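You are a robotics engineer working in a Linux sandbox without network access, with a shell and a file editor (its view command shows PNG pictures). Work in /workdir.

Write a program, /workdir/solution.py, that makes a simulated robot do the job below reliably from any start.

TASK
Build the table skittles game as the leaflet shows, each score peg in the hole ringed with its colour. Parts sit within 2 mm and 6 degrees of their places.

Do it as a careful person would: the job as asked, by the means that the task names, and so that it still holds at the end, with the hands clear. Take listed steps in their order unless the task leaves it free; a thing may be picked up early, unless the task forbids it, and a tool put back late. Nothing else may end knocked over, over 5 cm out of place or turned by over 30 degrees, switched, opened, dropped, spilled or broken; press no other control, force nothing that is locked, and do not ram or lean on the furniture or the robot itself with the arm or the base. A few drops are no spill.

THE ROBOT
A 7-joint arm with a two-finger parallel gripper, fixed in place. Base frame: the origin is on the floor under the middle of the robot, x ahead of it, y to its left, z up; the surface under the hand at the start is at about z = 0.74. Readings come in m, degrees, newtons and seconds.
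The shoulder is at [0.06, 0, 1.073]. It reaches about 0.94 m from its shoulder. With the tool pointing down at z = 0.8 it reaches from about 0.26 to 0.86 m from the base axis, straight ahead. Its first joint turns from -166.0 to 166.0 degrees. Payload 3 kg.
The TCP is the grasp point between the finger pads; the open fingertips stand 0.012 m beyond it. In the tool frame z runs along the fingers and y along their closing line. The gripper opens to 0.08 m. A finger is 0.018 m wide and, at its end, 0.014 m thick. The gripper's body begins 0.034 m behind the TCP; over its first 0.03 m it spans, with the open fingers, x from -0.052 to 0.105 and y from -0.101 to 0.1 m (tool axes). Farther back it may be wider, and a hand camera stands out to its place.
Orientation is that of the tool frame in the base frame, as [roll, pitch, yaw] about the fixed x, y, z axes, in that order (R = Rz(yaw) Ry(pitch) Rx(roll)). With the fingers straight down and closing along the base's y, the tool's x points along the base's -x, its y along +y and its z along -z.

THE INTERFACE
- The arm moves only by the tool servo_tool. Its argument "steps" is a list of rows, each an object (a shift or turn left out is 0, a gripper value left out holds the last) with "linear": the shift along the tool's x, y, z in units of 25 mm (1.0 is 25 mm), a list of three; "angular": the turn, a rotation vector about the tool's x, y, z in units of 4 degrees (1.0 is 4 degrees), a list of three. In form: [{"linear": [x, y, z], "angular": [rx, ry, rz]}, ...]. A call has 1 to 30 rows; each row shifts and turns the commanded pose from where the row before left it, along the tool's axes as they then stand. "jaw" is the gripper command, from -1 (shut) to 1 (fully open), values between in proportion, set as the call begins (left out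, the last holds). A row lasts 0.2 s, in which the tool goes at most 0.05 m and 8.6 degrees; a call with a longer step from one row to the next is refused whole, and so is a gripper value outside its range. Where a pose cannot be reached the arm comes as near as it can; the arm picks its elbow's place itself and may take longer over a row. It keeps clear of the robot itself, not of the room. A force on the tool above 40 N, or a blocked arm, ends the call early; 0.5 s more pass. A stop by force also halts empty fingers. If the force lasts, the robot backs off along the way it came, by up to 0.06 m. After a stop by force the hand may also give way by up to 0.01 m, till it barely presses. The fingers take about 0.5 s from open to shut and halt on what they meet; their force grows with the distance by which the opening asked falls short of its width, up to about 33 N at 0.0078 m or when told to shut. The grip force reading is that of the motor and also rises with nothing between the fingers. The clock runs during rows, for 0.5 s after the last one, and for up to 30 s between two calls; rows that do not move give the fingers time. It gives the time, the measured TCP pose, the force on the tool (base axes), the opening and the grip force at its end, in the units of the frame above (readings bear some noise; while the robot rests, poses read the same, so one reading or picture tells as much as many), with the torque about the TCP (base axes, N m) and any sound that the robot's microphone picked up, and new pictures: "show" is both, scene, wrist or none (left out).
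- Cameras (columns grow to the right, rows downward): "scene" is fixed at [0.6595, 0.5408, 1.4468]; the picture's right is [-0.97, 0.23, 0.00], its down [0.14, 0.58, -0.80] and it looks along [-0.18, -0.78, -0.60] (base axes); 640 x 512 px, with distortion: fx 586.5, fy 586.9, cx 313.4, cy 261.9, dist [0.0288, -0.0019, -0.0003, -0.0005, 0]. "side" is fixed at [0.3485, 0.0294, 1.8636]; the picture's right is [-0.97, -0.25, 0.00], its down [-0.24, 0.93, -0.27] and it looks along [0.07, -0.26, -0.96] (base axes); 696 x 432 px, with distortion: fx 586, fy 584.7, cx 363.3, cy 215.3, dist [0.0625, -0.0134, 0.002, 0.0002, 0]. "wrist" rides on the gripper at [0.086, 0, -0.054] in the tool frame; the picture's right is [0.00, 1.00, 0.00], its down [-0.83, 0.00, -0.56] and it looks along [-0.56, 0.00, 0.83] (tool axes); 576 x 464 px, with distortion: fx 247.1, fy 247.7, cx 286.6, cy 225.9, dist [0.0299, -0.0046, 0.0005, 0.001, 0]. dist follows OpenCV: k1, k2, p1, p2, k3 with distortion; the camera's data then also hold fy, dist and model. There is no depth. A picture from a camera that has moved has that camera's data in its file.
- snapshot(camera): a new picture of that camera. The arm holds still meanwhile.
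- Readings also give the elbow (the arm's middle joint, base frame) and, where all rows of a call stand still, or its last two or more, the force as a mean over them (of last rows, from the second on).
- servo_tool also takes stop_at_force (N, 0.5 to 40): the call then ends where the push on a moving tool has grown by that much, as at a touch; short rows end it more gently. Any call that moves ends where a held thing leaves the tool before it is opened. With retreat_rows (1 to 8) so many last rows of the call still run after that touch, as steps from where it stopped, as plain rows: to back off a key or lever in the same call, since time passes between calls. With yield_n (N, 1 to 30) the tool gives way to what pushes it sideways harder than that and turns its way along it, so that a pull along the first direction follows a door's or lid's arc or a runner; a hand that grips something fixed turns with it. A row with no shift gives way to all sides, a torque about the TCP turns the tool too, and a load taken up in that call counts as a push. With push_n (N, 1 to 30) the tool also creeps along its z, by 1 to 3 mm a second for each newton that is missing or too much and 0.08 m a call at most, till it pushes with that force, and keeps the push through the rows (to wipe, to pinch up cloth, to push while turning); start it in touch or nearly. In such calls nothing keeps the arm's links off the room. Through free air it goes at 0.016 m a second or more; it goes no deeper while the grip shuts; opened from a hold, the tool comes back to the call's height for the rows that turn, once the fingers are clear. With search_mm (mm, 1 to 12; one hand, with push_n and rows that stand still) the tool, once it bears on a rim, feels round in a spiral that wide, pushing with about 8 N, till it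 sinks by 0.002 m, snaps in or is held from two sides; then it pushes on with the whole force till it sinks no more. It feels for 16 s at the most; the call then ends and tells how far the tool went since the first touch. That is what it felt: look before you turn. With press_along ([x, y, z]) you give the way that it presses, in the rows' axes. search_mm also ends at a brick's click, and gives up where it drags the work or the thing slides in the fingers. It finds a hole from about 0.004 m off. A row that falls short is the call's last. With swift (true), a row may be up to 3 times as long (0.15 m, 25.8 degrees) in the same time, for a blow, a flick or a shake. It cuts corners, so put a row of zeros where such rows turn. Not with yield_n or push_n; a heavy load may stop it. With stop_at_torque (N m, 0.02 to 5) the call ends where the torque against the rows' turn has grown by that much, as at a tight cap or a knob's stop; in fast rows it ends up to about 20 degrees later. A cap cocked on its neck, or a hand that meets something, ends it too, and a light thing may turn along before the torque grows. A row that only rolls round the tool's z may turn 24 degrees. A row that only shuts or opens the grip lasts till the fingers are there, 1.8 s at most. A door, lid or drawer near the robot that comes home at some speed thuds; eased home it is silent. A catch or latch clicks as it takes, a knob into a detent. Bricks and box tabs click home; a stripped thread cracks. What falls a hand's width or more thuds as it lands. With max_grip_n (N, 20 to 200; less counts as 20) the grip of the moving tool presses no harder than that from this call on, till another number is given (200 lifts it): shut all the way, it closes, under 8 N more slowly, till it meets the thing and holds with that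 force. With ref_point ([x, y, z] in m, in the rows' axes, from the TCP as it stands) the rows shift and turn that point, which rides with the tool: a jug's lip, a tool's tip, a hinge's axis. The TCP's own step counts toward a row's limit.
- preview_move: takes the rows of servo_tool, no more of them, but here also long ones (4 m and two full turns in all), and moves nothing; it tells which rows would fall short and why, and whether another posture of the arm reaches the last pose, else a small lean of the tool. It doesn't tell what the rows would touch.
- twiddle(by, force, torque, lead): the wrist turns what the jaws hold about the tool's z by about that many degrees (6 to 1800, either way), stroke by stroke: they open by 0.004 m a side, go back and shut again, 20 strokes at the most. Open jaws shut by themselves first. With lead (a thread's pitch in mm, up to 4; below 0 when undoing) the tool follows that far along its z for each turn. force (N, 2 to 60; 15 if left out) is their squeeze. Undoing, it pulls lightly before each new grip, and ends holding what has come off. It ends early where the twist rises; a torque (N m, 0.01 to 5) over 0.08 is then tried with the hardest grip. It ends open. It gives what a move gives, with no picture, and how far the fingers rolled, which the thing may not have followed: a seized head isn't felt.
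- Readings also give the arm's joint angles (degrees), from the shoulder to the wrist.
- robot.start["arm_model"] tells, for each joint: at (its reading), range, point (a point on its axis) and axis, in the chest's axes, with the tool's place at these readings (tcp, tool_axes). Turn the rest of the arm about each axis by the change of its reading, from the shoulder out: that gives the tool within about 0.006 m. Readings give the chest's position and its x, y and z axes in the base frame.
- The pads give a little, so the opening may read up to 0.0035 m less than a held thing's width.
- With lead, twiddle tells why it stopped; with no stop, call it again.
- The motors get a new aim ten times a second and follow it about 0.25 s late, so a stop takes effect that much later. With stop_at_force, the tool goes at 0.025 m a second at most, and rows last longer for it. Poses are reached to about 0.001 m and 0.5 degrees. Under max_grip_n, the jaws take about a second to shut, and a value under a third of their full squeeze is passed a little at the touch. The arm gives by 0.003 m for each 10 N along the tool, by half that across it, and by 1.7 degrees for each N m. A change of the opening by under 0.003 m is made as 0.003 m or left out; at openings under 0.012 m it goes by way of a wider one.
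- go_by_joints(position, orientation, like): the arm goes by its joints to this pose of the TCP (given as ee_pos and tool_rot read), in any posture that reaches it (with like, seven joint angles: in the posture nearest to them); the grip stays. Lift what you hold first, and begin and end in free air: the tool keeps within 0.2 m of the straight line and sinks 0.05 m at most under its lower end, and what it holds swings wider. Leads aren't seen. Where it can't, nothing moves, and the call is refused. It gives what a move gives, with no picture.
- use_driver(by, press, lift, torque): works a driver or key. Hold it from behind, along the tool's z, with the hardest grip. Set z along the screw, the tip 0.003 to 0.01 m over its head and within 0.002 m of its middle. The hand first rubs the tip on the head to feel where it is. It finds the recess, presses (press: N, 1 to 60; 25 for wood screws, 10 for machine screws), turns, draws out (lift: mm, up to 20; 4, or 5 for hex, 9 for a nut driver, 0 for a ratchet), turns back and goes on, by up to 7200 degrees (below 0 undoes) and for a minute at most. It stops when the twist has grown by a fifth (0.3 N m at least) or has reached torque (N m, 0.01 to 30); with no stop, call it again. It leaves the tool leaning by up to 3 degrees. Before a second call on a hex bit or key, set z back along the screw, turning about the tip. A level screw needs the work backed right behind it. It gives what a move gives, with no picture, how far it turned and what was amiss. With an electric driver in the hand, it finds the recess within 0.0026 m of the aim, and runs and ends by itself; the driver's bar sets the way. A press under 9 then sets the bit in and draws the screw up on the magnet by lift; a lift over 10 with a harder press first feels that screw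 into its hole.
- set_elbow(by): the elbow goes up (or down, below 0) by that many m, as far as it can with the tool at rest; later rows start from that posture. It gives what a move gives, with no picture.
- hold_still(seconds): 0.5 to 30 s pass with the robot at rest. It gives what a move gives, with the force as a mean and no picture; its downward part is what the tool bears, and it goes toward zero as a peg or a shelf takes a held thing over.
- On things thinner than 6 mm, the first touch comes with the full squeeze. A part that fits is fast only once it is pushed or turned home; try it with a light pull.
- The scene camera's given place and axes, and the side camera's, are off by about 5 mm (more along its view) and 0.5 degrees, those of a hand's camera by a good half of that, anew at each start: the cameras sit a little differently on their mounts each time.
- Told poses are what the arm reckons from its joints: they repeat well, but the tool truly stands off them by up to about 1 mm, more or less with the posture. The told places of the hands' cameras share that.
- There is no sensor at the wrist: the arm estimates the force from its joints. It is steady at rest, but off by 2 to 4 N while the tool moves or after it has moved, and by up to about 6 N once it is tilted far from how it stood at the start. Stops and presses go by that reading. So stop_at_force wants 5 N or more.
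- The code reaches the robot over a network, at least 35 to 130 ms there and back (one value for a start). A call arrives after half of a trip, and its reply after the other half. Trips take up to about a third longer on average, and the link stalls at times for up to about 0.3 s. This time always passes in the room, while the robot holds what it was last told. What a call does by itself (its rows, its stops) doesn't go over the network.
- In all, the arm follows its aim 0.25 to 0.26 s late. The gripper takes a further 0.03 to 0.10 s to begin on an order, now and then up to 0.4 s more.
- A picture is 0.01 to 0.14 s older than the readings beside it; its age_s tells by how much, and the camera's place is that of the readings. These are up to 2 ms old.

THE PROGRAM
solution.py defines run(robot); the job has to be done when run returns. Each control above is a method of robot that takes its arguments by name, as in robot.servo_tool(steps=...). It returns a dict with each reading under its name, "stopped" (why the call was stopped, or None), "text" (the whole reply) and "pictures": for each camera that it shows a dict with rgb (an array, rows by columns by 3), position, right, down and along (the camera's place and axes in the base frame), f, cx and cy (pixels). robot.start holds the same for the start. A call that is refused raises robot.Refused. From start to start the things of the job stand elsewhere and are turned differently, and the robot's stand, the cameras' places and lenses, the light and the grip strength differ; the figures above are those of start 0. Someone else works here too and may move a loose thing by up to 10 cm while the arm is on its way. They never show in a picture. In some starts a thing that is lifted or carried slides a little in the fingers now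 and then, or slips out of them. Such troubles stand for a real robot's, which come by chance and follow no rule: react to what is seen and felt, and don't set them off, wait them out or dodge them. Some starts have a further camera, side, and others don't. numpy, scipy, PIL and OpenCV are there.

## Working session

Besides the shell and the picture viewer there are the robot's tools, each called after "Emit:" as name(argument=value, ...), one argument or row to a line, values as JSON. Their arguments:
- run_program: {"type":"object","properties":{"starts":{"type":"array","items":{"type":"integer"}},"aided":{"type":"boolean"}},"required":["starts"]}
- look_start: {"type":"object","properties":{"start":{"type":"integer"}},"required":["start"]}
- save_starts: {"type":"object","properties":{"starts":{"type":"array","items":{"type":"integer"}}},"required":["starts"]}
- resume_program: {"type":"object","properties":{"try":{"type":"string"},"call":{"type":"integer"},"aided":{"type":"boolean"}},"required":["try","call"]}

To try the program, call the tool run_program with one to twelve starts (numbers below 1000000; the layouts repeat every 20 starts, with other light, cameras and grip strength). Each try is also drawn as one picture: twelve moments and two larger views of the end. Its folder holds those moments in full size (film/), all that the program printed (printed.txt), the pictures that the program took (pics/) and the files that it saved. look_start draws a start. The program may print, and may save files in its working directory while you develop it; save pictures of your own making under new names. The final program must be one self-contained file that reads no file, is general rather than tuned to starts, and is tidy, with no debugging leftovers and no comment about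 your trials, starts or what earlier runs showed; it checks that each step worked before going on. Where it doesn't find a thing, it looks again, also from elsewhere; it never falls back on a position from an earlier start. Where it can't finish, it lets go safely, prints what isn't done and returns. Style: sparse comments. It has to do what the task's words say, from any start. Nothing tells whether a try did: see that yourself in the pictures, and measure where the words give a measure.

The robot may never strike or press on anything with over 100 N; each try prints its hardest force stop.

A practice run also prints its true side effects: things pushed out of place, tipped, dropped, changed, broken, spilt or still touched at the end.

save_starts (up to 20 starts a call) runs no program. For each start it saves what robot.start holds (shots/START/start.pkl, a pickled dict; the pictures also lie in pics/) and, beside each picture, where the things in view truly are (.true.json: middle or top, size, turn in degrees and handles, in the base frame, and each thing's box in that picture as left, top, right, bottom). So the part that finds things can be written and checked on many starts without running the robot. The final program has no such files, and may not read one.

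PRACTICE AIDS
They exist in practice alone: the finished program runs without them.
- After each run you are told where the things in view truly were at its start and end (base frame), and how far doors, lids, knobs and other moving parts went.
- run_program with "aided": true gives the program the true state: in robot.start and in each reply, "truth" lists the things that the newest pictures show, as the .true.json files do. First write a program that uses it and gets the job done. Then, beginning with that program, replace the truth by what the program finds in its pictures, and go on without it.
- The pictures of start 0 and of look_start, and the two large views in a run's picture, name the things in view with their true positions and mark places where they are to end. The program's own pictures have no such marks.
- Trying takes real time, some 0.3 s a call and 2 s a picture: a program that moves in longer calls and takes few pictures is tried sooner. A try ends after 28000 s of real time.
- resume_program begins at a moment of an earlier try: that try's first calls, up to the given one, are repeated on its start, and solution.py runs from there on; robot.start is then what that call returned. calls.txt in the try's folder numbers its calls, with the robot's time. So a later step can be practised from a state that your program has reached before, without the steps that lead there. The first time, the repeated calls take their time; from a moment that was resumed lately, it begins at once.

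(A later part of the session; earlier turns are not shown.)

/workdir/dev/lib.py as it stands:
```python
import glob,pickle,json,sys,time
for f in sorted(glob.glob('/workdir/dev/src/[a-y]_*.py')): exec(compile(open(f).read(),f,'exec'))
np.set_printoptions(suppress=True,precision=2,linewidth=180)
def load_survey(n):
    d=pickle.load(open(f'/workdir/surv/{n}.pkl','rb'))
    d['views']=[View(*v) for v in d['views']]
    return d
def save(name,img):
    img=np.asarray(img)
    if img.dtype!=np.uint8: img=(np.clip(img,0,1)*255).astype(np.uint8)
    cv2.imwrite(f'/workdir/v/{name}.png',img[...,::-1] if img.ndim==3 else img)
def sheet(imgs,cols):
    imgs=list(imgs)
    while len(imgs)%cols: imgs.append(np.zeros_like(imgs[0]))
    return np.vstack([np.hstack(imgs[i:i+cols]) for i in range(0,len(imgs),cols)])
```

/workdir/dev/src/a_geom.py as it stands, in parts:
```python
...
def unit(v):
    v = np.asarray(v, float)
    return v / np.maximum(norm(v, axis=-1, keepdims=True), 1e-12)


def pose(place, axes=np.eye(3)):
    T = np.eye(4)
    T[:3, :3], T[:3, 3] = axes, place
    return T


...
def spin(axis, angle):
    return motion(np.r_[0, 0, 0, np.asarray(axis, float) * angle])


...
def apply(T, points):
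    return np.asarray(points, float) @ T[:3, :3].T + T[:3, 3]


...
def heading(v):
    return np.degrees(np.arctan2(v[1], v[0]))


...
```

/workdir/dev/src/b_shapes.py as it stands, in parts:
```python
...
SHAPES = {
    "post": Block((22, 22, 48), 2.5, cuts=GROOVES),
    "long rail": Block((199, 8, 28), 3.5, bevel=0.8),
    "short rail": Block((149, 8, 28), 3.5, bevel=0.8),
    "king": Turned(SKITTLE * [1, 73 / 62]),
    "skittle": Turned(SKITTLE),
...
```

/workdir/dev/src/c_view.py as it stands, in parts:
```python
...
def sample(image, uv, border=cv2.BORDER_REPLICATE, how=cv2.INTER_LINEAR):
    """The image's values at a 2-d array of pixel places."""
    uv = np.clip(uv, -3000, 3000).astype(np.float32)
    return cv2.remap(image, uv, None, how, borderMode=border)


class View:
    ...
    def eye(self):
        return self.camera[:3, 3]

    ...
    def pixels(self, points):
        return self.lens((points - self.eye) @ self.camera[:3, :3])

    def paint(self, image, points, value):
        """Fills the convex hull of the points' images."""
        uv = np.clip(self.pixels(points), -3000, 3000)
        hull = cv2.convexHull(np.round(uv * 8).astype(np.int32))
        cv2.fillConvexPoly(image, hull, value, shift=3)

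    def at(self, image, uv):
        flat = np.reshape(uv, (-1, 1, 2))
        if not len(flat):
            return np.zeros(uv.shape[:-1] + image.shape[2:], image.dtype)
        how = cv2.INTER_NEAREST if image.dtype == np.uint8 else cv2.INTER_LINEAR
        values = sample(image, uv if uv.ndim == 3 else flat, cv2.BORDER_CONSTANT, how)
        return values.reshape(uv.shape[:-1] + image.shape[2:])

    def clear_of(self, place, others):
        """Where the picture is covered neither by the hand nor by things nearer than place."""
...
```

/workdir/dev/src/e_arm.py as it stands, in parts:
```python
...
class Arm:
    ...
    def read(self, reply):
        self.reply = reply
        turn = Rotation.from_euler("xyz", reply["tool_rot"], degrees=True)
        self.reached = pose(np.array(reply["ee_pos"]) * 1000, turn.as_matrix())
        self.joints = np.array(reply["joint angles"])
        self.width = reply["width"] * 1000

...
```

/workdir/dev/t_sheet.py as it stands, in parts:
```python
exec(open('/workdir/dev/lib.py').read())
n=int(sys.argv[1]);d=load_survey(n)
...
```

View /workdir/v/s.png

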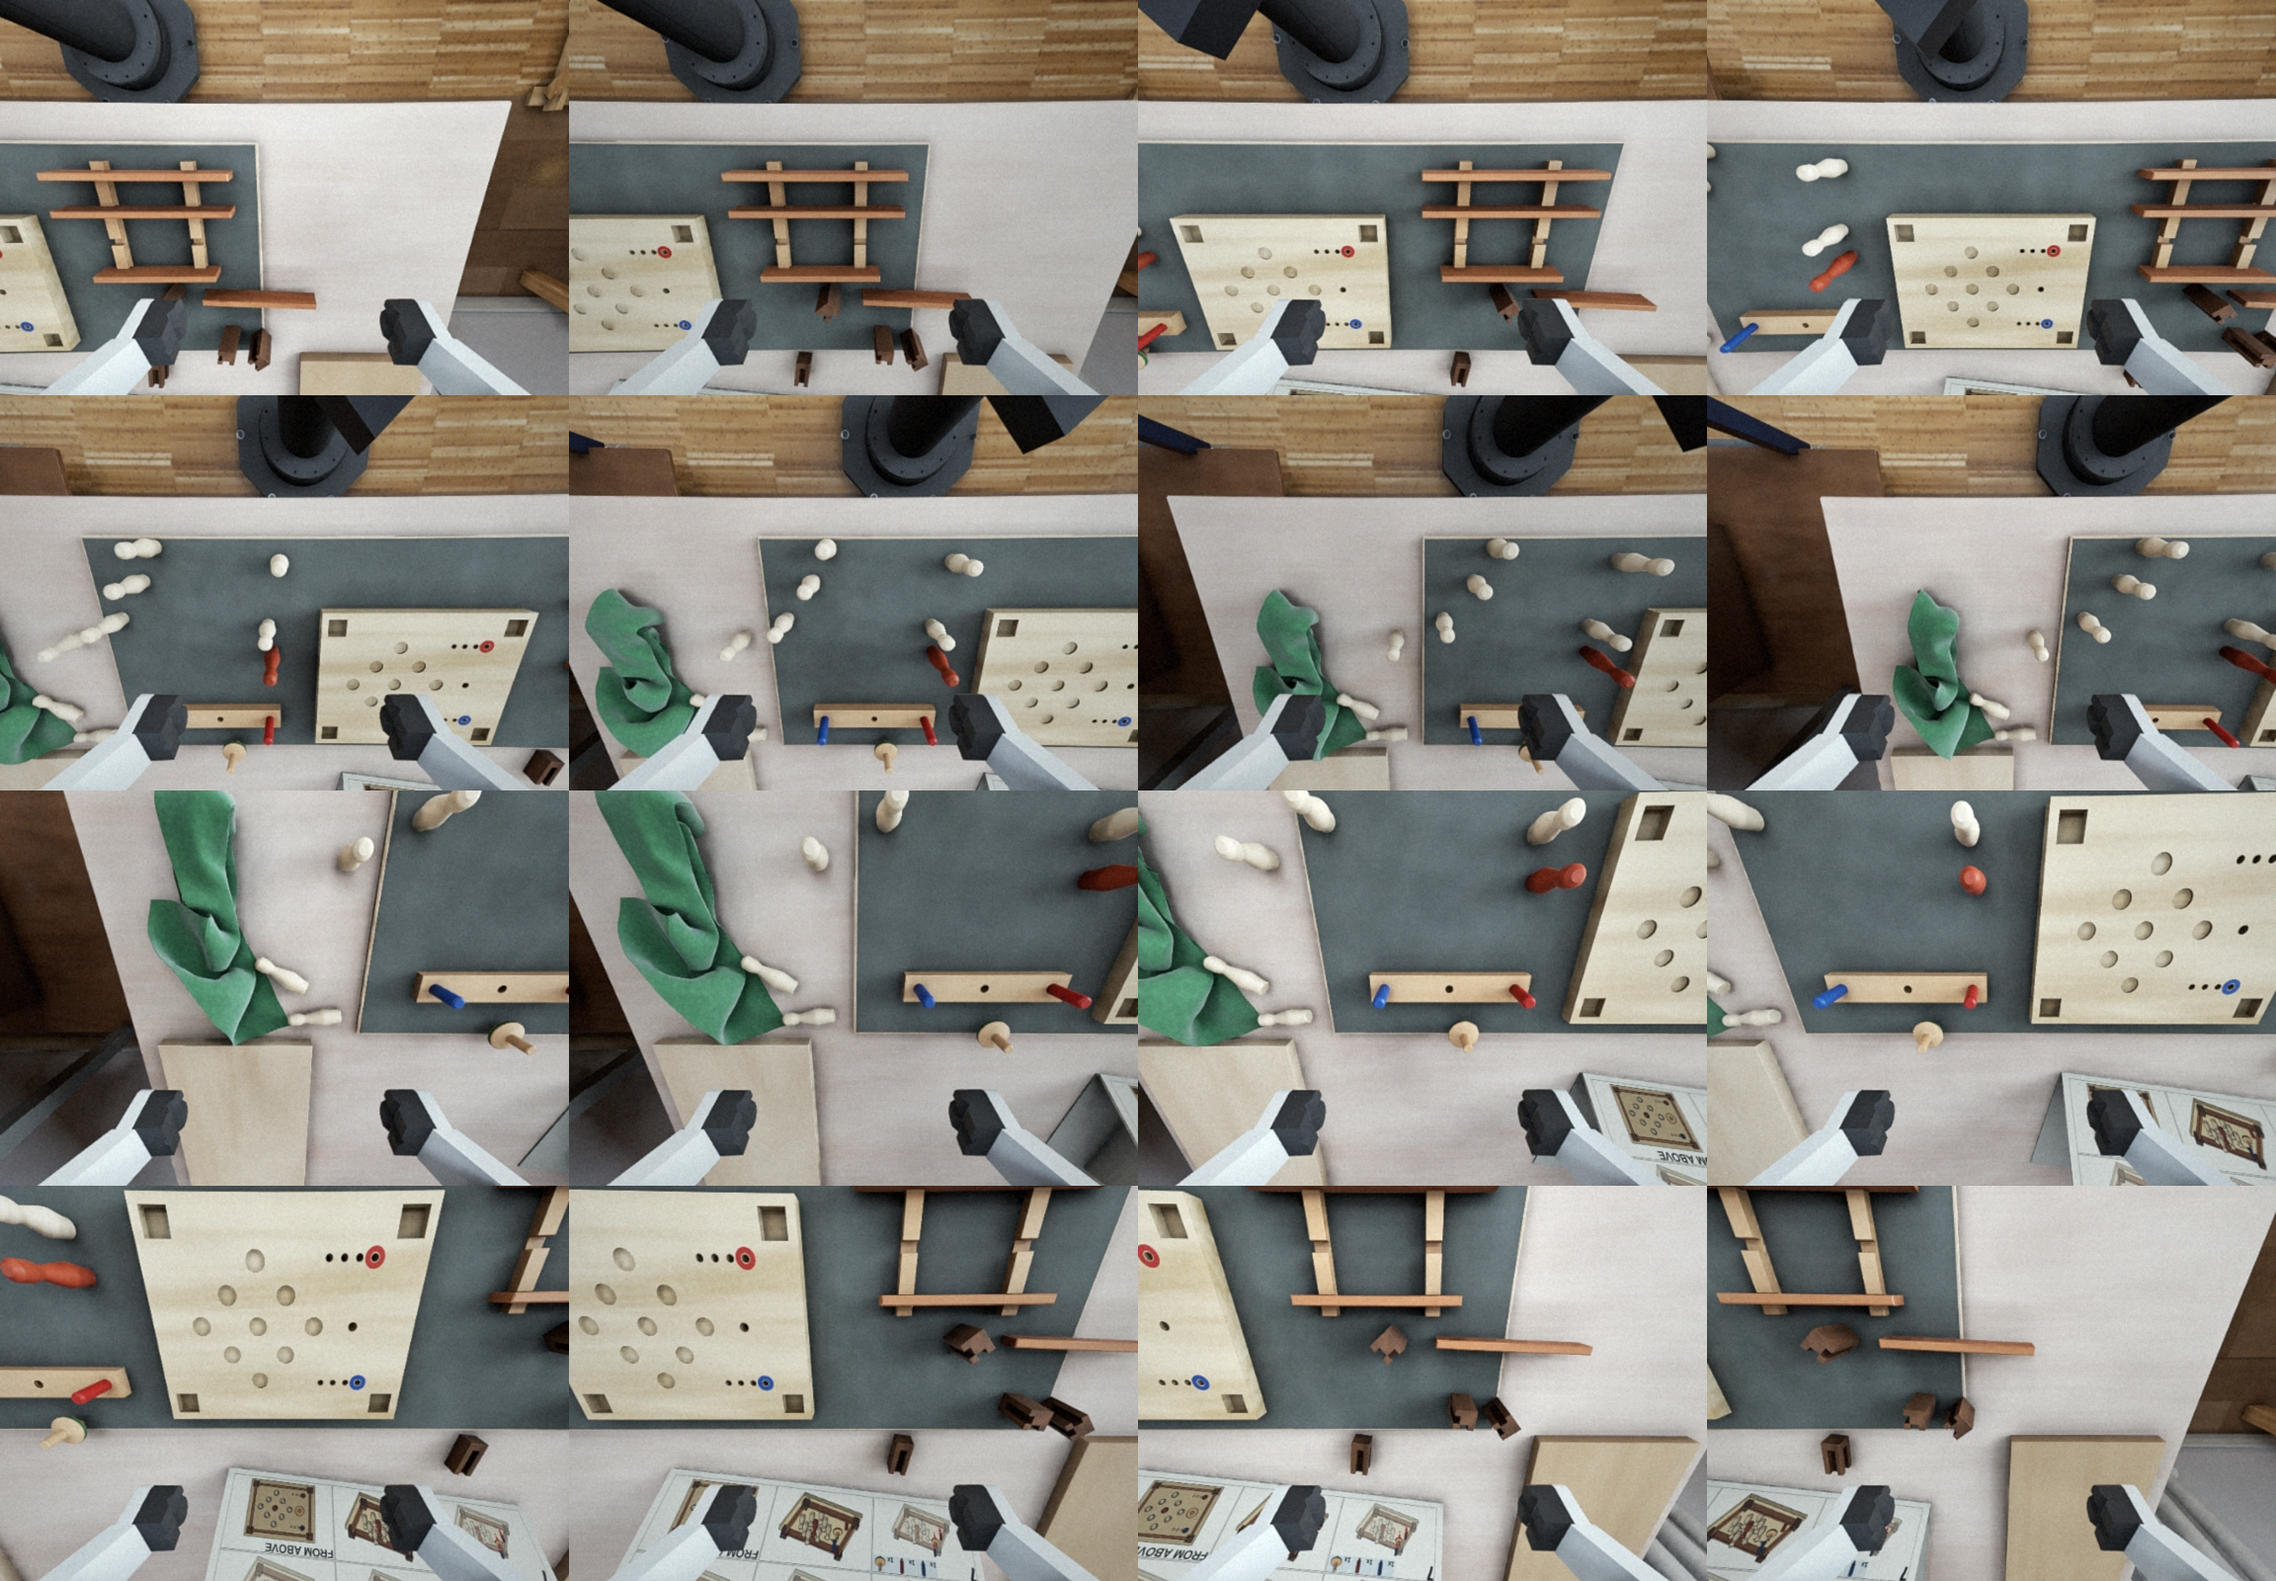

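```bash
cd /workdir && cat > dev/t_sheet2.py <<'EOF'
exec(open('/workdir/dev/lib.py').read())
def mosaic(views,z,x0,x1,y0,y1,step):
    x,y=np.meshgrid(np.arange(x0,x1,step),np.arange(y1,y0,-step))
    P=np.stack([x,y,np.full_like(x,z)],-1).astype(float)
    best=np.full(x.shape,-1e9);out=np.zeros(x.shape+(3,),np.float32)
    for v in views:
        uv=v.pixels(P);f=v.at(v.free,uv)>0
        s=np.where(f,unit(v.eye-P)[...,2],-1e9)
        m=s>best;out[m]=sample(v.rgb,uv)[m];best=np.maximum(best,s)
    return out
ims=[]
for n in map(int,sys.argv[1:]):
    d=load_survey(n);im=mosaic(d['views'],20,-560,580,-230,260,1.5)
    im=(im*255).astype(np.uint8);cv2.putText(im,str(n),(5,25),0,0.9,(255,0,255),2);ims.append(im)
save('s',sheet(ims,3))
EOF
python3 dev/t_sheet2.py 0 1 2 3 4 5 6 7 8 9 10 11
```

```text
(no output)
```

View /workdir/v/s.png

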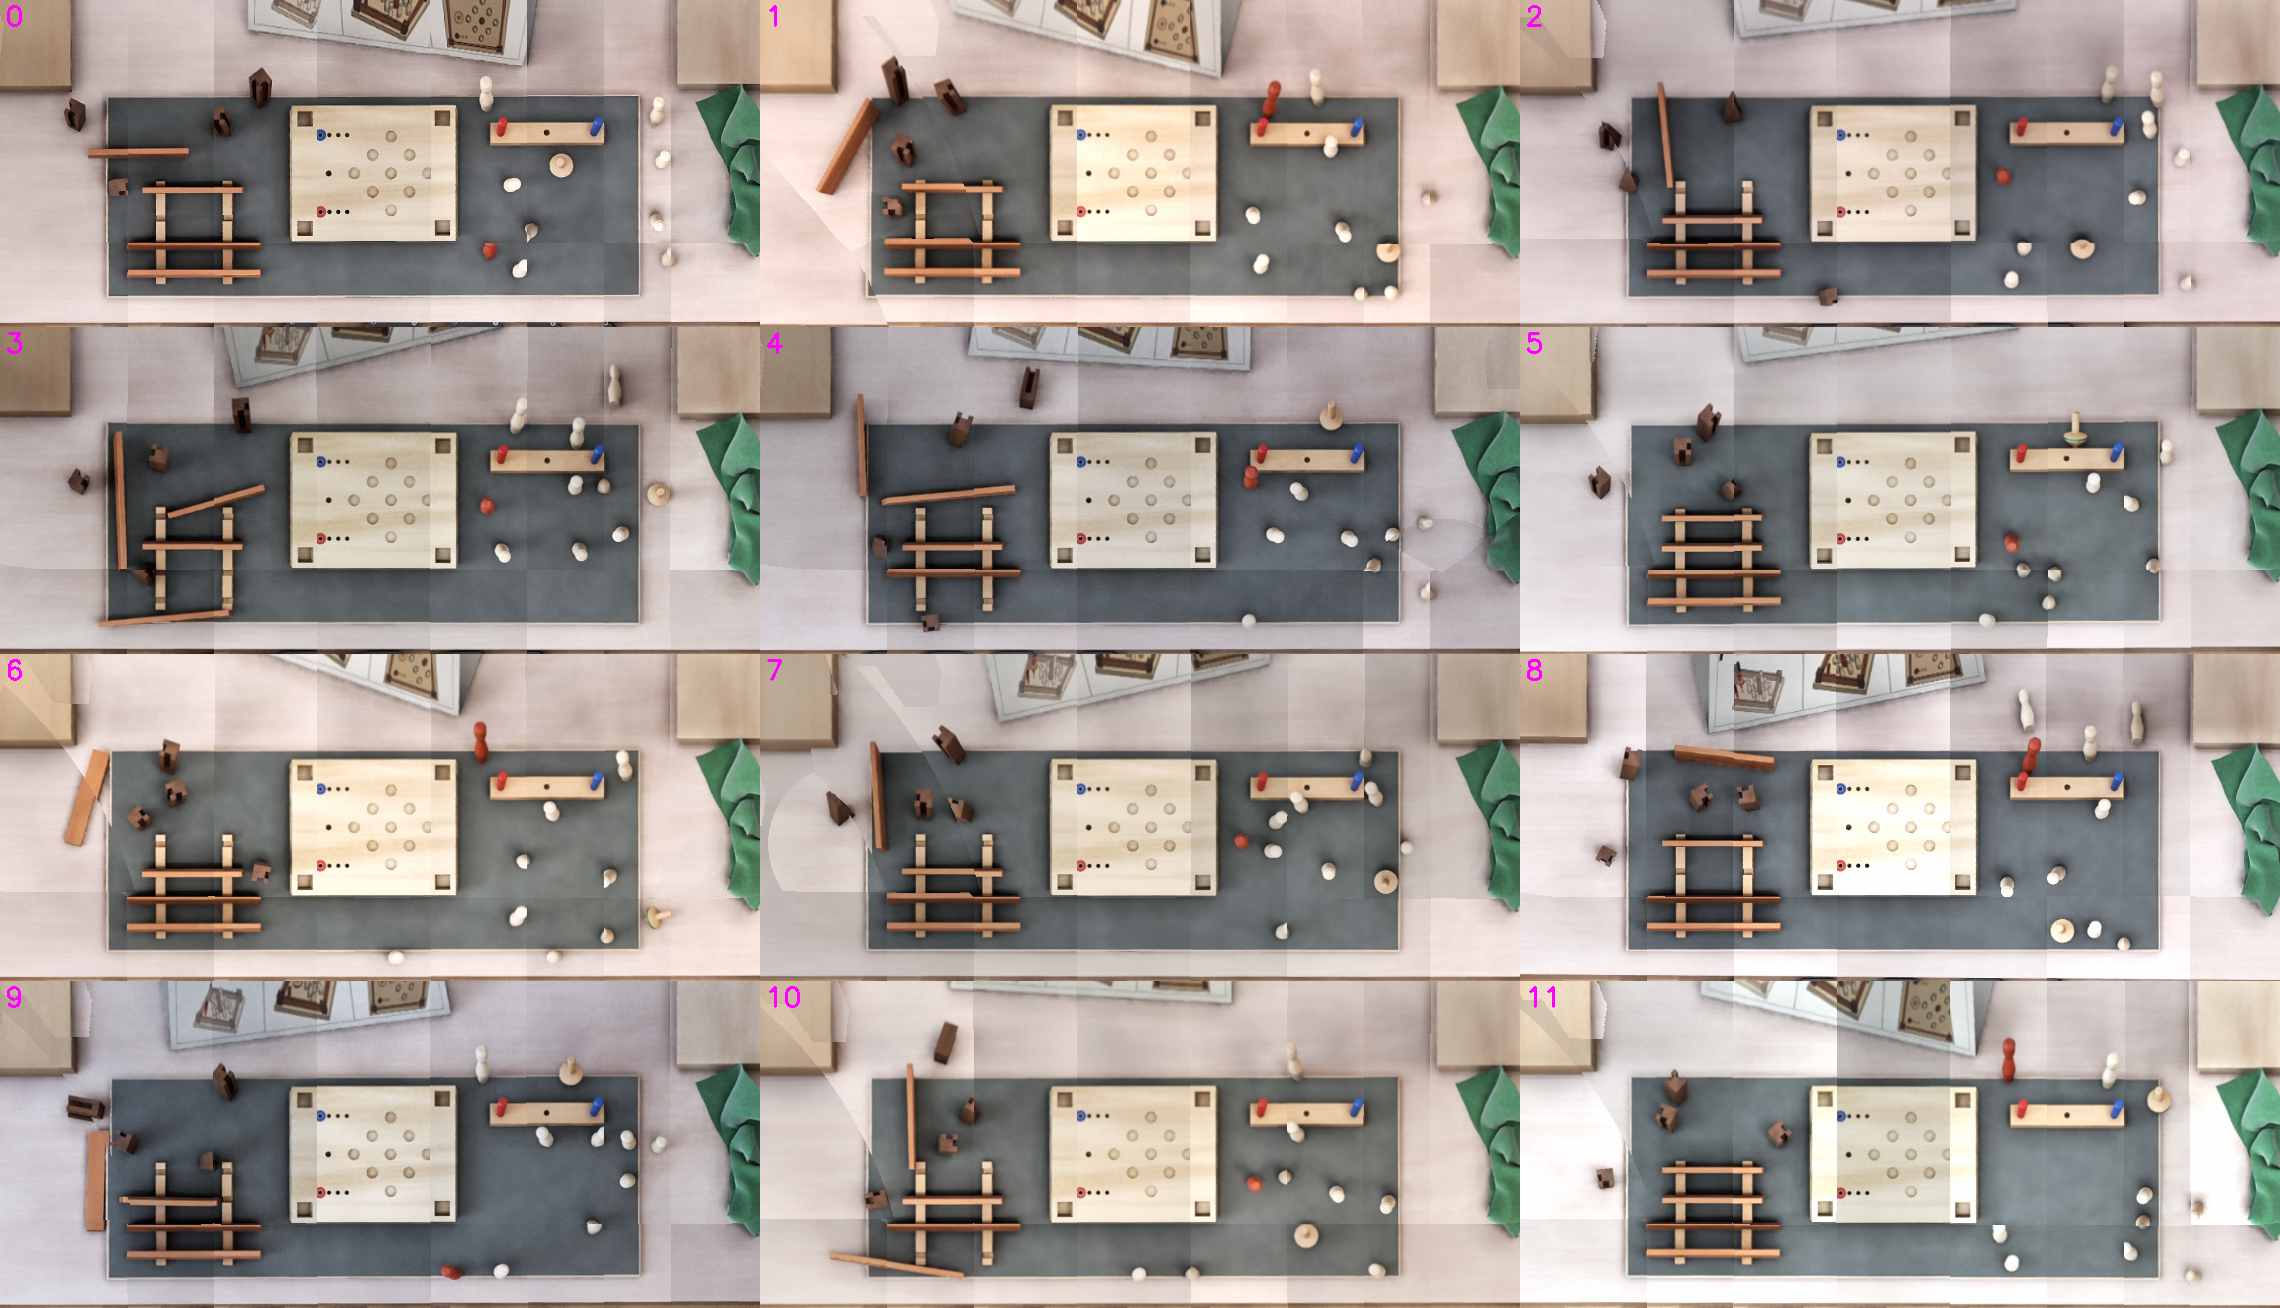

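```bash
cd /workdir && python3 dev/t_sheet2.py 12 13 14 15 16 17 18 19
```

```text
(no output)
```

View /workdir/v/s.png

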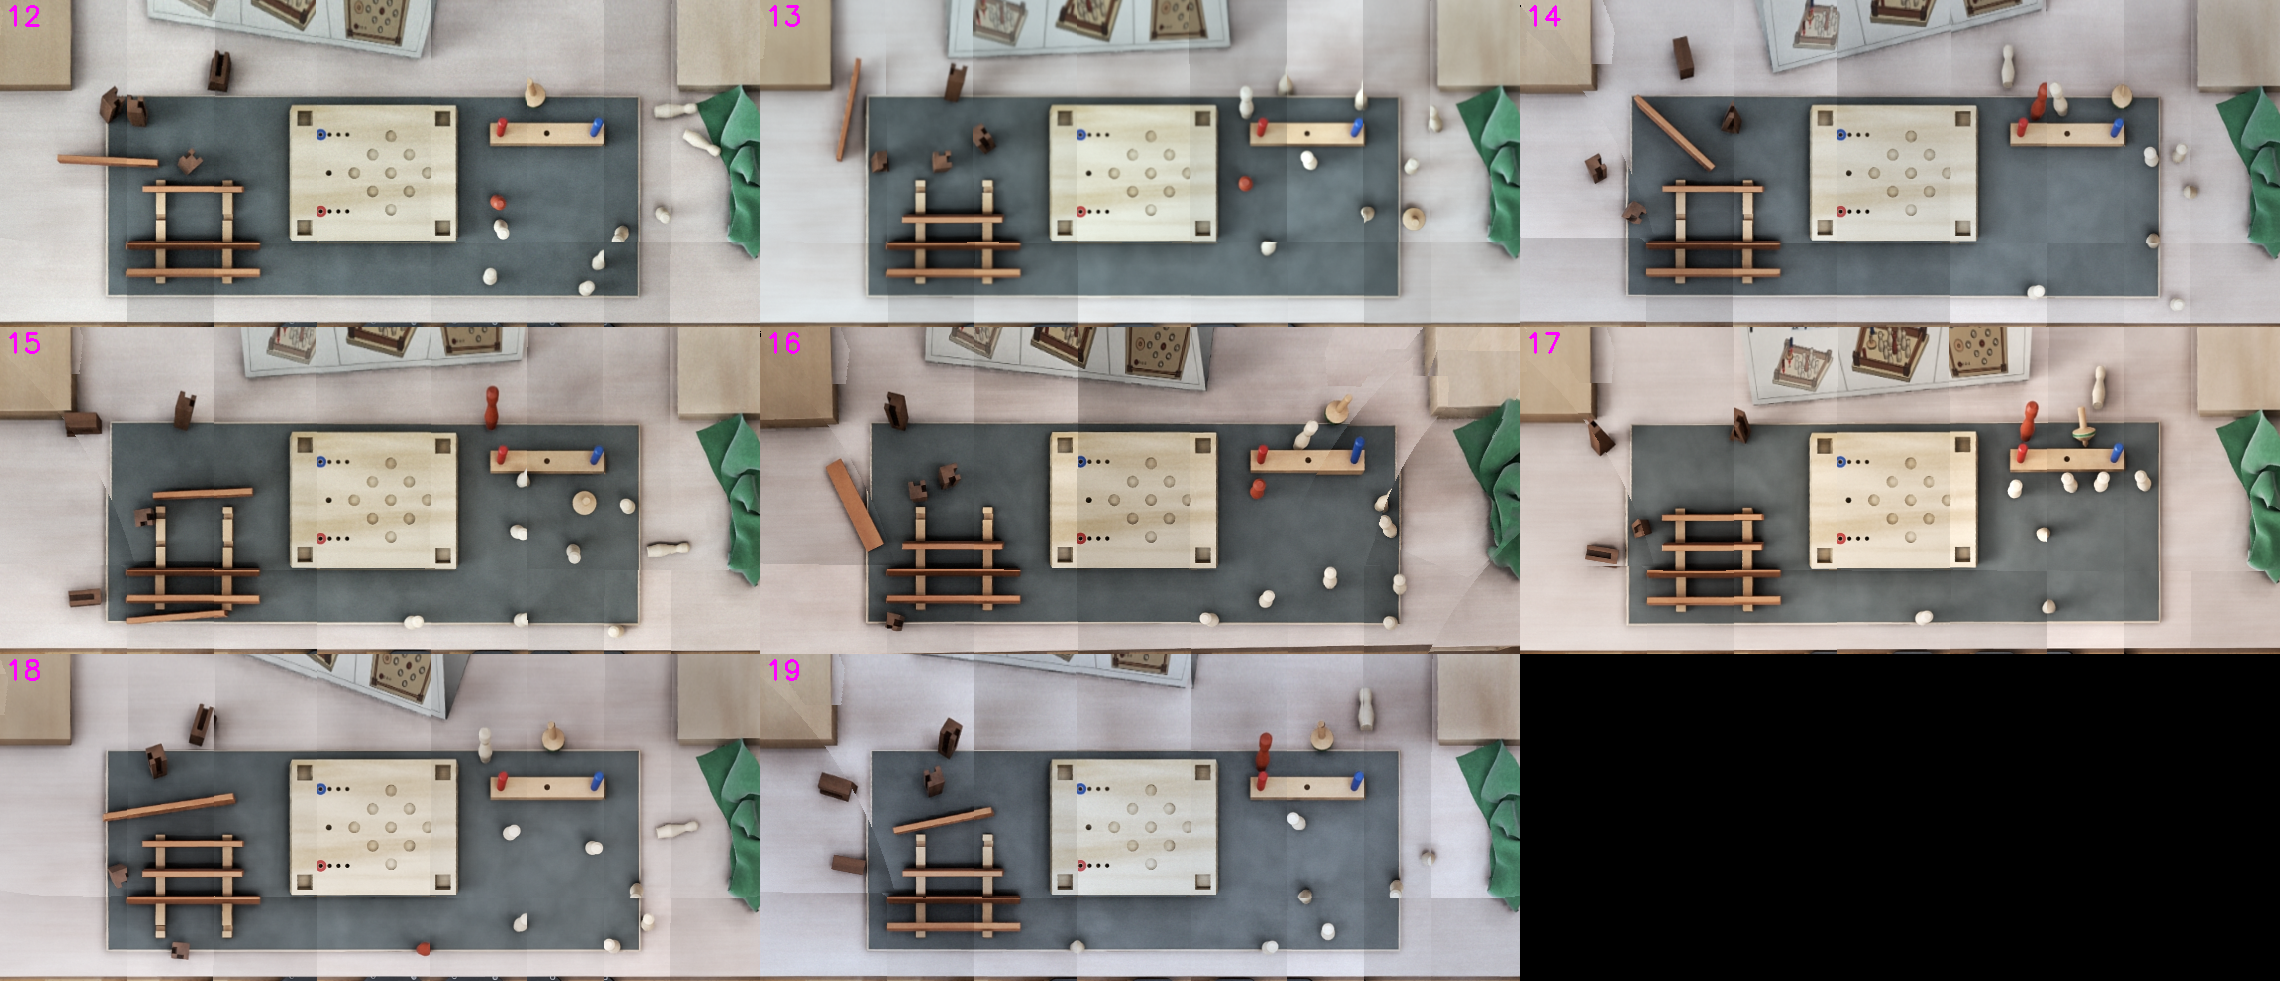

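```bash
cd /workdir && python3 - <<'EOF'
import json,glob
for f in sorted(glob.glob('shots/9/pics/*.true.json')):
    t=json.load(open(f));print(f,type(t),len(t))
t=json.load(open('shots/9/pics/000_scene.true.json'))
for x in (t if isinstance(t,list) else t[list(t)[0]])[:10]: print(x)
EOF
```

```text
shots/9/pics/000_scene.true.json <class 'dict'> 2
shots/9/pics/000_side.true.json <class 'dict'> 2
shots/9/pics/000_wrist.true.json <class 'dict'> 2Traceback (most recent call last):
  File "<stdin>", line 5, in <module>
TypeError: 'float' object is not subscriptable
```

```bash
cd /workdir && python3 - <<'EOF'
import json,glob
t=json.load(open('shots/9/pics/000_scene.true.json'))
print(list(t))
for x in t[list(t)[1]][:10]: print(x)
EOF
```

```text
['time_s', 'things']
{'name': 'skittle table', 'centre': [0.343, 0.484, 0.758], 'size': [0.248, 0.198, 0.018], 'yaw': -45.0, 'tilt': 0, 'foot_top_z': [0.749, 0.767], 'box': [236, 216, 381, 339]}
{'name': 'corner post', 'centre': [0.094, 0.757, 0.773], 'size': [0.022, 0.022, 0.048], 'yaw': 22.0, 'tilt': 0, 'foot_top_z': [0.749, 0.797], 'box': [228, 151, 240, 174]}
{'name': 'corner post', 'centre': [0.089, 0.846, 0.751], 'size': [0.022, 0.022, 0.048], 'yaw': -146.0, 'tilt': 90, 'foot_top_z': [0.74, 0.762], 'box': [237, 137, 252, 157]}
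{'name': 'corner post', 'centre': [0.161, 0.653, 0.773], 'size': [0.022, 0.022, 0.048], 'yaw': -51.0, 'tilt': 0, 'foot_top_z': [0.749, 0.797], 'box': [240, 185, 254, 210]}
{'name': 'corner post', 'centre': [0.259, 0.71, 0.773], 'size': [0.022, 0.022, 0.048], 'yaw': -83.0, 'tilt': 0, 'foot_top_z': [0.749, 0.797], 'box': [290, 177, 302, 200]}
{'name': 'long rail', 'centre': [0.046, 0.569, 0.766], 'size': [0.199, 0.008, 0.028], 'yaw': -45.0, 'tilt': 0, 'foot_top_z': [0.752, 0.78], 'box': [171, 194, 207, 250]}
{'name': 'short rail', 'centre': [0.08, 0.653, 0.766], 'size': [0.149, 0.008, 0.028], 'yaw': 134.0, 'tilt': 2, 'foot_top_z': [0.749, 0.782], 'box': [199, 174, 229, 219]}
{'name': 'long rail', 'centre': [0.076, 0.599, 0.766], 'size': [0.199, 0.008, 0.028], 'yaw': -45.0, 'tilt': 0, 'foot_top_z': [0.752, 0.78], 'box': [182, 178, 225, 242]}
{'name': 'short rail', 'centre': [0.026, 0.755, 0.744], 'size': [0.149, 0.008, 0.028], 'yaw': -137.0, 'tilt': 90, 'foot_top_z': [0.74, 0.748], 'box': [182, 155, 229, 181]}
{'name': 'small skittle', 'centre': [0.498, 0.174, 0.78], 'size': [0.02, 0.02, 0.062], 'yaw': 102.0, 'tilt': 0, 'foot_top_z': [0.749, 0.811], 'box': [342, 404, 354, 430]}
```

```bash
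cd /workdir && cat >> dev/lib.py <<'EOF'
KIND={'corner post':'post','long rail':'long rail','short rail':'short rail','small skittle':'skittle','king skittle':'king'}
def truth(n,frame):
    out=[]
    for f in sorted(glob.glob(f'/workdir/shots/{n%20}/pics/*.true.json')):
        for t in json.load(open(f))['things']:
            if t['name'] not in KIND: continue
            c=apply(inv(frame),np.array(t['centre'])*1000)
            if any(norm(c-o['c'])<2 for o in out): continue
            out.append(dict(kind=KIND[t['name']],c=c,yaw=t['yaw']-heading(frame[:3,0]),tilt=t['tilt']))
    return out
EOF
cat > dev/t_col.py <<'EOF'
exec(open('/workdir/dev/lib.py').read())
rng=np.random.default_rng(0)
data={}
for n in range(20):
    d=load_survey(n);tr=truth(n,d['frame'])
    others=[(SHAPES[t['kind']],pose(t['c'])@spin(Z,t['yaw'])@pose(-SHAPES[t['kind']].middle)) for t in tr if t['tilt']<3]
    kinds=[t['kind'] for t in tr if t['tilt']<3]
    rows=[]
    def rect(x0,x1,y0,y1,z,k=400): return np.c_[rng.uniform(x0,x1,k),rng.uniform(y0,y1,k),np.full(k,z)]
    for vi,v in enumerate(d['views']):
        def cols(P,free=None):
            uv=v.pixels(P);ok=v.at(v.free if free is None else free,uv)>0
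            return v.at(v.rgb,uv)[ok]
        mat=cols(rect(-395,380,-175,115,9,3000));
        matc=cols(np.vstack([rect(-150,380,-175,-110,9),rect(135,380,-110,30,9),rect(-395,-135,0,115,9)]))
        tab=cols(np.vstack([rect(-480,-415,-200,200,0),rect(400,470,-200,200,0),rect(-400,400,135,170,0),rect(-400,400,-210,-190,0)]))
        if len(matc)<30 or len(tab)<30: print('few',n,vi);continue
        m=np.median(matc,0);t=np.median(tab,0)
        def add(k,c): data.setdefault(k,[]).append(np.c_[c,np.tile(np.r_[m,t,n],(len(c),1))])
        add('mat',matc[:150]);add('table',tab[:150]);add('board',cols(rect(-115,115,-95,95,27,100)));add('holder',cols(rect(205,315,52,72,21,40)))
        add('cloth',cols(rect(530,560,0,100,10,20)));add('side',cols(rect(480,560,140,240,15,40)))
        for k,(S,T) in zip(kinds,others):
            if (apply(T,S.middle)-v.eye)@v.camera[:3,2]<50: continue
            mask=np.zeros_like(v.free)
            for h in S.hulls: v.paint(mask,apply(T,h),1)
            mask=cv2.erode(mask,np.ones((5,5),np.uint8))*v.clear_of(apply(T,S.middle),[o for o in others if o[1] is not T])
            c=v.rgb[mask>0]
            if len(c): add(k.split()[-1],c[rng.choice(len(c),min(len(c),40))])
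        for k,x in(('redpeg',186),('bluepeg',329)): add(k,cols(np.c_[np.full(8,x),np.full(8,62),np.linspace(30,58,8)]))
    print(n,np.median(np.vstack(data['mat'][-16:])[:,:3],0),np.median(np.vstack(data['table'][-16:])[:,:3],0),np.median(np.vstack(data['board'][-16:])[:,:3],0), np.ptp([x[0,4] for x in data['mat'][-16:]]).round(2))
data={k:np.vstack(v) for k,v in data.items()}
pickle.dump(data,open('/workdir/dev/col.pkl','wb'))
EOF
python3 dev/t_col.py; cat > dev/t_col2.py <<'EOF'
exec(open('/workdir/dev/lib.py').read())
data=pickle.load(open('/workdir/dev/col.pkl','rb'))
def feat(D):
    c=np.log(D[:,:3]+0.03)-np.log(D[:,3:6]+0.03)
    return np.c_[c[:,0]-c[:,1],c[:,1]-c[:,2],c.mean(1)]
img=np.full((800,1600,3),0,np.uint8)
cols=dict(mat=(90,90,90),table=(255,0,255),board=(255,255,0),holder=(255,160,0),cloth=(0,200,0),side=(120,120,0),post=(140,70,20),rail=(255,90,60),king=(255,0,0),skittle=(255,255,255),redpeg=(255,0,110),bluepeg=(0,90,255))
pts=[]
for k,D in data.items():
    f=feat(D);print(k,len(D),*[np.percentile(f[:,i],[5,25,50,75,95]) for i in range(3)])
    f=f[np.random.choice(len(f),3000)];pts+=[(p,cols[k]) for p in f]
import random;random.shuffle(pts)
for p,c in pts:
    cv2.circle(img,(int(150+p[0]*400),int(600-p[1]*700)),1,c,-1)
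    cv2.circle(img,(int(950+p[0]*400),int(400-p[2]*250)),1,c,-1)
save('s',img)
EOF
python3 dev/t_col2.py
```

```text
0 [0.39 0.4  0.4 ] [0.81 0.74 0.72] [0.89 0.82 0.73] 0.15
1 [0.45 0.44 0.44] [0.91 0.82 0.78] [0.99 0.9  0.79] 0.09
2 [0.38 0.4  0.42] [0.82 0.75 0.75] [0.87 0.8  0.73] 0.14
3 [0.35 0.37 0.38] [0.74 0.69 0.67] [0.82 0.78 0.7 ] 0.13
4 [0.33 0.35 0.37] [0.7  0.66 0.67] [0.78 0.74 0.69] 0.09
5 [0.41 0.44 0.45] [0.84 0.8  0.8 ] [0.87 0.83 0.78] 0.08
6 [0.46 0.47 0.46] [0.89 0.82 0.8 ] [0.97 0.9  0.8 ] 0.09
7 [0.39 0.41 0.41] [0.8  0.75 0.72] [0.84 0.79 0.71] 0.14
8 [0.44 0.47 0.49] [0.91 0.87 0.87] [0.98 0.93 0.86] 0.15
9 [0.34 0.36 0.39] [0.73 0.69 0.7 ] [0.81 0.78 0.73] 0.07
10 [0.43 0.43 0.42] [0.85 0.8  0.77] [0.9  0.83 0.74] 0.11
11 [0.47 0.51 0.52] [0.92 0.89 0.88] [0.98 0.95 0.86] 0.14
12 [0.34 0.38 0.39] [0.74 0.72 0.7 ] [0.8  0.77 0.69] 0.09
13 [0.36 0.4  0.42] [0.75 0.75 0.74] [0.82 0.82 0.75] 0.13
14 [0.38 0.42 0.43] [0.75 0.73 0.73] [0.81 0.79 0.74] 0.16
15 [0.36 0.38 0.38] [0.78 0.74 0.72] [0.84 0.8  0.71] 0.09
16 [0.32 0.34 0.34] [0.73 0.67 0.65] [0.81 0.76 0.67] 0.07
17 [0.4  0.42 0.41] [0.82 0.76 0.73] [0.89 0.83 0.74] 0.07
18 [0.38 0.4  0.42] [0.79 0.76 0.75] [0.83 0.8  0.73] 0.11
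19 [0.38 0.42 0.45] [0.74 0.73 0.76] [0.8  0.79 0.77] 0.13
mat 47902 [-0.03 -0.01 -0.    0.01  0.15] [-0.02 -0.01 -0.    0.01  0.12] [-0.31 -0.05  0.02  0.07  0.18]
table 48000 [0.06 0.09 0.1  0.13 0.29] [0.01 0.03 0.04 0.05 0.19] [-0.04  0.51  0.61  0.7   0.82]
board 15816 [0.05 0.09 0.1  0.12 0.17] [0.06 0.09 0.11 0.14 0.21] [0.19 0.6  0.67 0.74 0.84]
holder 6573 [0.12 0.16 0.18 0.2  0.26] [0.13 0.17 0.2  0.22 0.26] [0.25 0.48 0.53 0.58 0.65]
cloth 2383 [-0.5  -0.43 -0.38 -0.3  -0.18] [0.1  0.17 0.23 0.26 0.3 ] [-0.9  -0.41 -0.07  0.06  0.22]
side 4537 [0.09 0.1  0.12 0.13 0.16] [0.06 0.08 0.09 0.11 0.13] [0.37 0.53 0.59 0.64 0.71]
post 18118 [0.27 0.34 0.39 0.47 0.59] [0.1  0.18 0.23 0.29 0.39] [-1.9  -1.1  -0.67 -0.18  0.12]
rail 19086 [0.27 0.33 0.41 0.53 0.61] [0.2  0.26 0.3  0.36 0.46] [-0.82 -0.46  0.21  0.42  0.55]
redpeg 1256 [0.82 1.04 1.23 1.41 1.56] [0.02 0.07 0.14 0.2  0.26] [-0.93 -0.7  -0.42 -0.22  0.02]
bluepeg 1120 [-0.64 -0.53 -0.47 -0.41 -0.3 ] [-0.73 -0.68 -0.64 -0.6  -0.5 ] [-0.85 -0.59 -0.34 -0.15  0.07]
skittle 32005 [0.06 0.09 0.11 0.15 0.2 ] [0.04 0.07 0.1  0.14 0.19] [-0.03  0.38  0.58  0.7   0.81]
king 7000 [0.7  0.87 0.97 1.04 1.17] [0.19 0.29 0.35 0.41 0.49] [-1.4  -0.84 -0.58 -0.24  0.07]
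```

View /workdir/v/s.png

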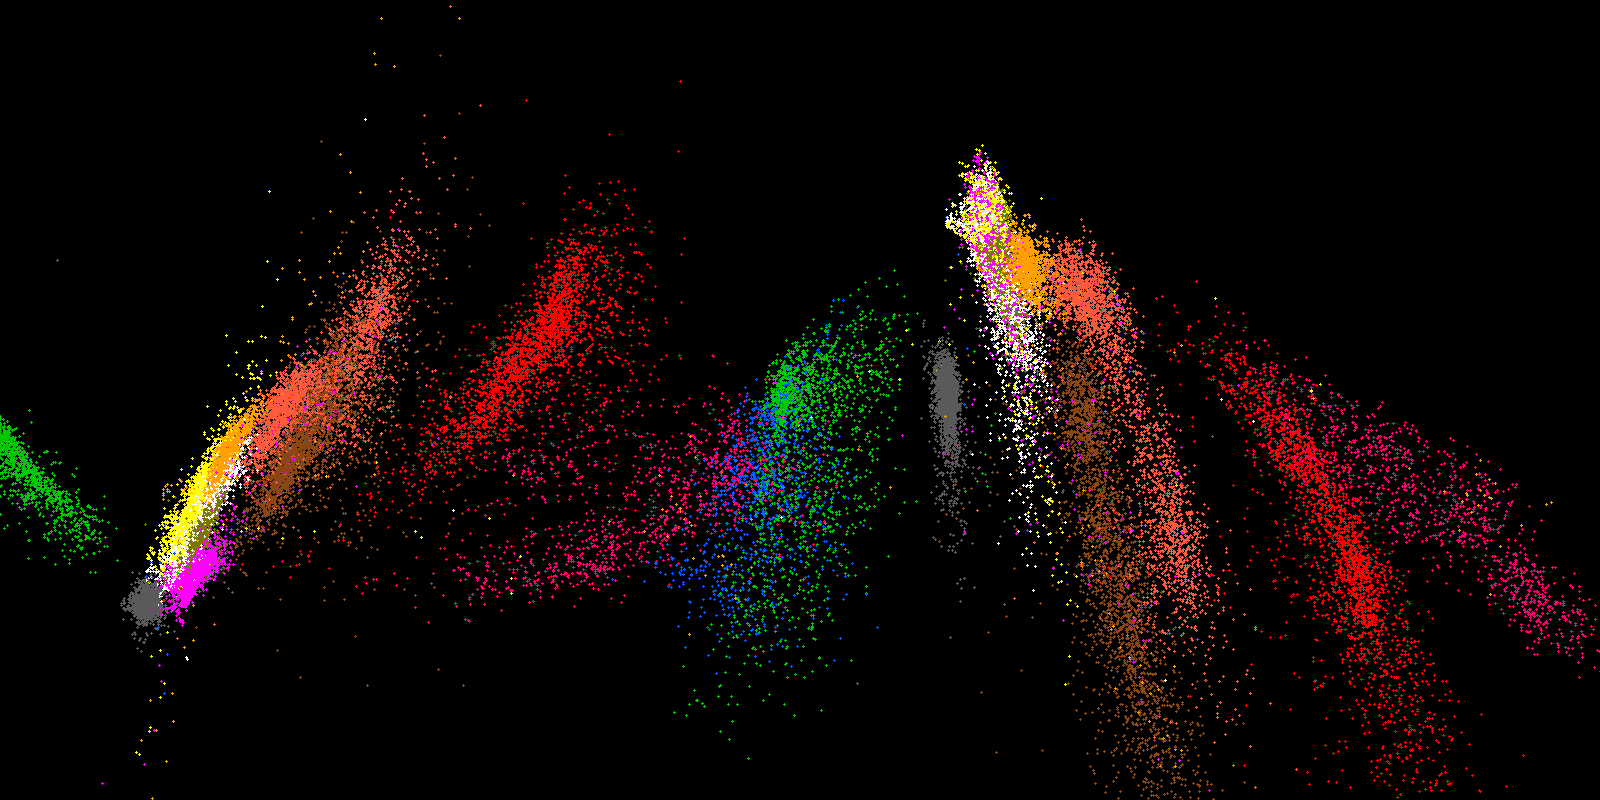

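```bash
cd /workdir && cat > dev/t_col3.py <<'EOF'
exec(open('/workdir/dev/lib.py').read())
data=pickle.load(open('/workdir/dev/col.pkl','rb'))
def feat(D):
    c=np.log(D[:,:3]+0.03)-np.log(D[:,3:6]+0.03)
    return np.c_[c[:,0]-2*c[:,1]+c[:,2],c[:,0]-c[:,2],c.mean(1)]
for k,D in data.items():
    f=feat(D[D[:,:3].max(1)<0.98]);q=np.percentile(f[:,2],[1,5,15,35,65,90,99]);s=k+': '
    for a,b in zip(q,q[1:]):
        g=f[(f[:,2]>=a)&(f[:,2]<=b)];m=np.median(g,0);sd=1.48*np.median(abs(g-m),0)
        s+='L%.2f h%.3f±%.3f w%.2f±%.2f | '%(m[2],m[0],sd[0],m[1],sd[1])
    print(s)
import collections
print(collections.Counter((t['kind'],t['tilt']) for n in range(20) for t in truth(n,np.eye(4))))
EOF
python3 dev/t_col3.py
```

```text
mat: L-0.42 h0.018±0.045 w0.03±0.08 | L-0.17 h0.001±0.020 w0.00±0.02 | L-0.05 h-0.002±0.016 w-0.00±0.02 | L0.02 h-0.002±0.014 w-0.01±0.01 | L0.08 h-0.003±0.015 w-0.01±0.01 | L0.17 h-0.003±0.021 w-0.01±0.04 | 
table: L-0.26 h0.131±0.079 w0.54±0.24 | L0.26 h0.089±0.037 w0.24±0.07 | L0.50 h0.075±0.019 w0.17±0.04 | L0.61 h0.066±0.016 w0.14±0.03 | L0.70 h0.064±0.020 w0.13±0.03 | L0.82 h0.061±0.019 w0.12±0.03 | 
board: L-0.06 h-0.040±0.030 w0.44±0.09 | L0.43 h-0.032±0.021 w0.30±0.07 | L0.59 h-0.016±0.018 w0.23±0.05 | L0.67 h-0.010±0.020 w0.22±0.05 | L0.75 h-0.008±0.021 w0.20±0.04 | L0.83 h-0.011±0.024 w0.20±0.04 | 
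holder: L-0.33 h0.060±0.155 w0.62±0.41 | L0.40 h-0.013±0.017 w0.44±0.07 | L0.48 h-0.015±0.013 w0.38±0.05 | L0.52 h-0.012±0.014 w0.37±0.06 | L0.58 h-0.011±0.015 w0.38±0.04 | L0.64 h-0.013±0.019 w0.36±0.05 | 
cloth: L-1.03 h-0.741±0.147 w-0.23±0.06 | L-0.75 h-0.677±0.141 w-0.19±0.05 | L-0.41 h-0.597±0.175 w-0.15±0.04 | L-0.07 h-0.637±0.107 w-0.14±0.03 | L0.08 h-0.585±0.136 w-0.14±0.03 | L0.22 h-0.453±0.171 w-0.11±0.04 | 
side: L0.34 h0.030±0.011 w0.28±0.03 | L0.43 h0.026±0.010 w0.24±0.04 | L0.53 h0.025±0.010 w0.21±0.03 | L0.59 h0.027±0.012 w0.19±0.04 | L0.64 h0.027±0.014 w0.20±0.03 | L0.71 h0.027±0.017 w0.22±0.03 | 
post: L-2.04 h0.306±0.160 w0.84±0.24 | L-1.61 h0.227±0.092 w0.82±0.15 | L-1.10 h0.169±0.063 w0.77±0.11 | L-0.67 h0.155±0.040 w0.65±0.10 | L-0.14 h0.149±0.027 w0.53±0.07 | L0.11 h0.151±0.025 w0.48±0.07 | 
rail: L-0.91 h0.198±0.093 w0.97±0.18 | L-0.70 h0.181±0.053 w0.95±0.14 | L-0.46 h0.160±0.049 w0.92±0.10 | L0.20 h0.102±0.047 w0.71±0.11 | L0.43 h0.062±0.030 w0.60±0.07 | L0.55 h0.064±0.029 w0.57±0.08 | 
redpeg: L-0.97 h1.310±0.108 w1.74±0.06 | L-0.86 h1.284±0.107 w1.70±0.05 | L-0.70 h1.242±0.091 w1.59±0.07 | L-0.42 h1.089±0.125 w1.34±0.17 | L-0.20 h0.966±0.174 w1.14±0.11 | L0.01 h0.815±0.092 w0.91±0.11 | 
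bluepeg: L-0.91 h0.178±0.071 w-1.18±0.12 | L-0.76 h0.145±0.078 w-1.23±0.11 | L-0.60 h0.178±0.084 w-1.18±0.17 | L-0.34 h0.178±0.058 w-1.12±0.09 | L-0.14 h0.141±0.051 w-1.04±0.09 | L0.05 h0.120±0.042 w-0.91±0.08 | 
skittle: L-0.18 h0.012±0.022 w0.36±0.05 | L0.14 h0.012±0.019 w0.35±0.07 | L0.36 h0.007±0.016 w0.30±0.06 | L0.55 h0.011±0.015 w0.21±0.05 | L0.70 h0.018±0.016 w0.16±0.04 | L0.81 h0.020±0.019 w0.15±0.03 | 
king: L-1.52 h0.782±0.107 w1.52±0.13 | L-1.19 h0.711±0.079 w1.51±0.13 | L-0.84 h0.613±0.048 w1.46±0.10 | L-0.58 h0.605±0.040 w1.36±0.11 | L-0.22 h0.562±0.037 w1.18±0.11 | L0.06 h0.495±0.046 w0.98±0.12 | 
Counter({('skittle', 0): 113, ('post', 0): 69, ('long rail', 0): 40, ('short rail', 0): 35, ('king', 0): 20, ('post', 90): 11, ('skittle', 94): 6, ('short rail', 90): 2, ('short rail', 8): 1, ('short rail', 2): 1, ('skittle', 92): 1, ('short rail', 97): 1})
```

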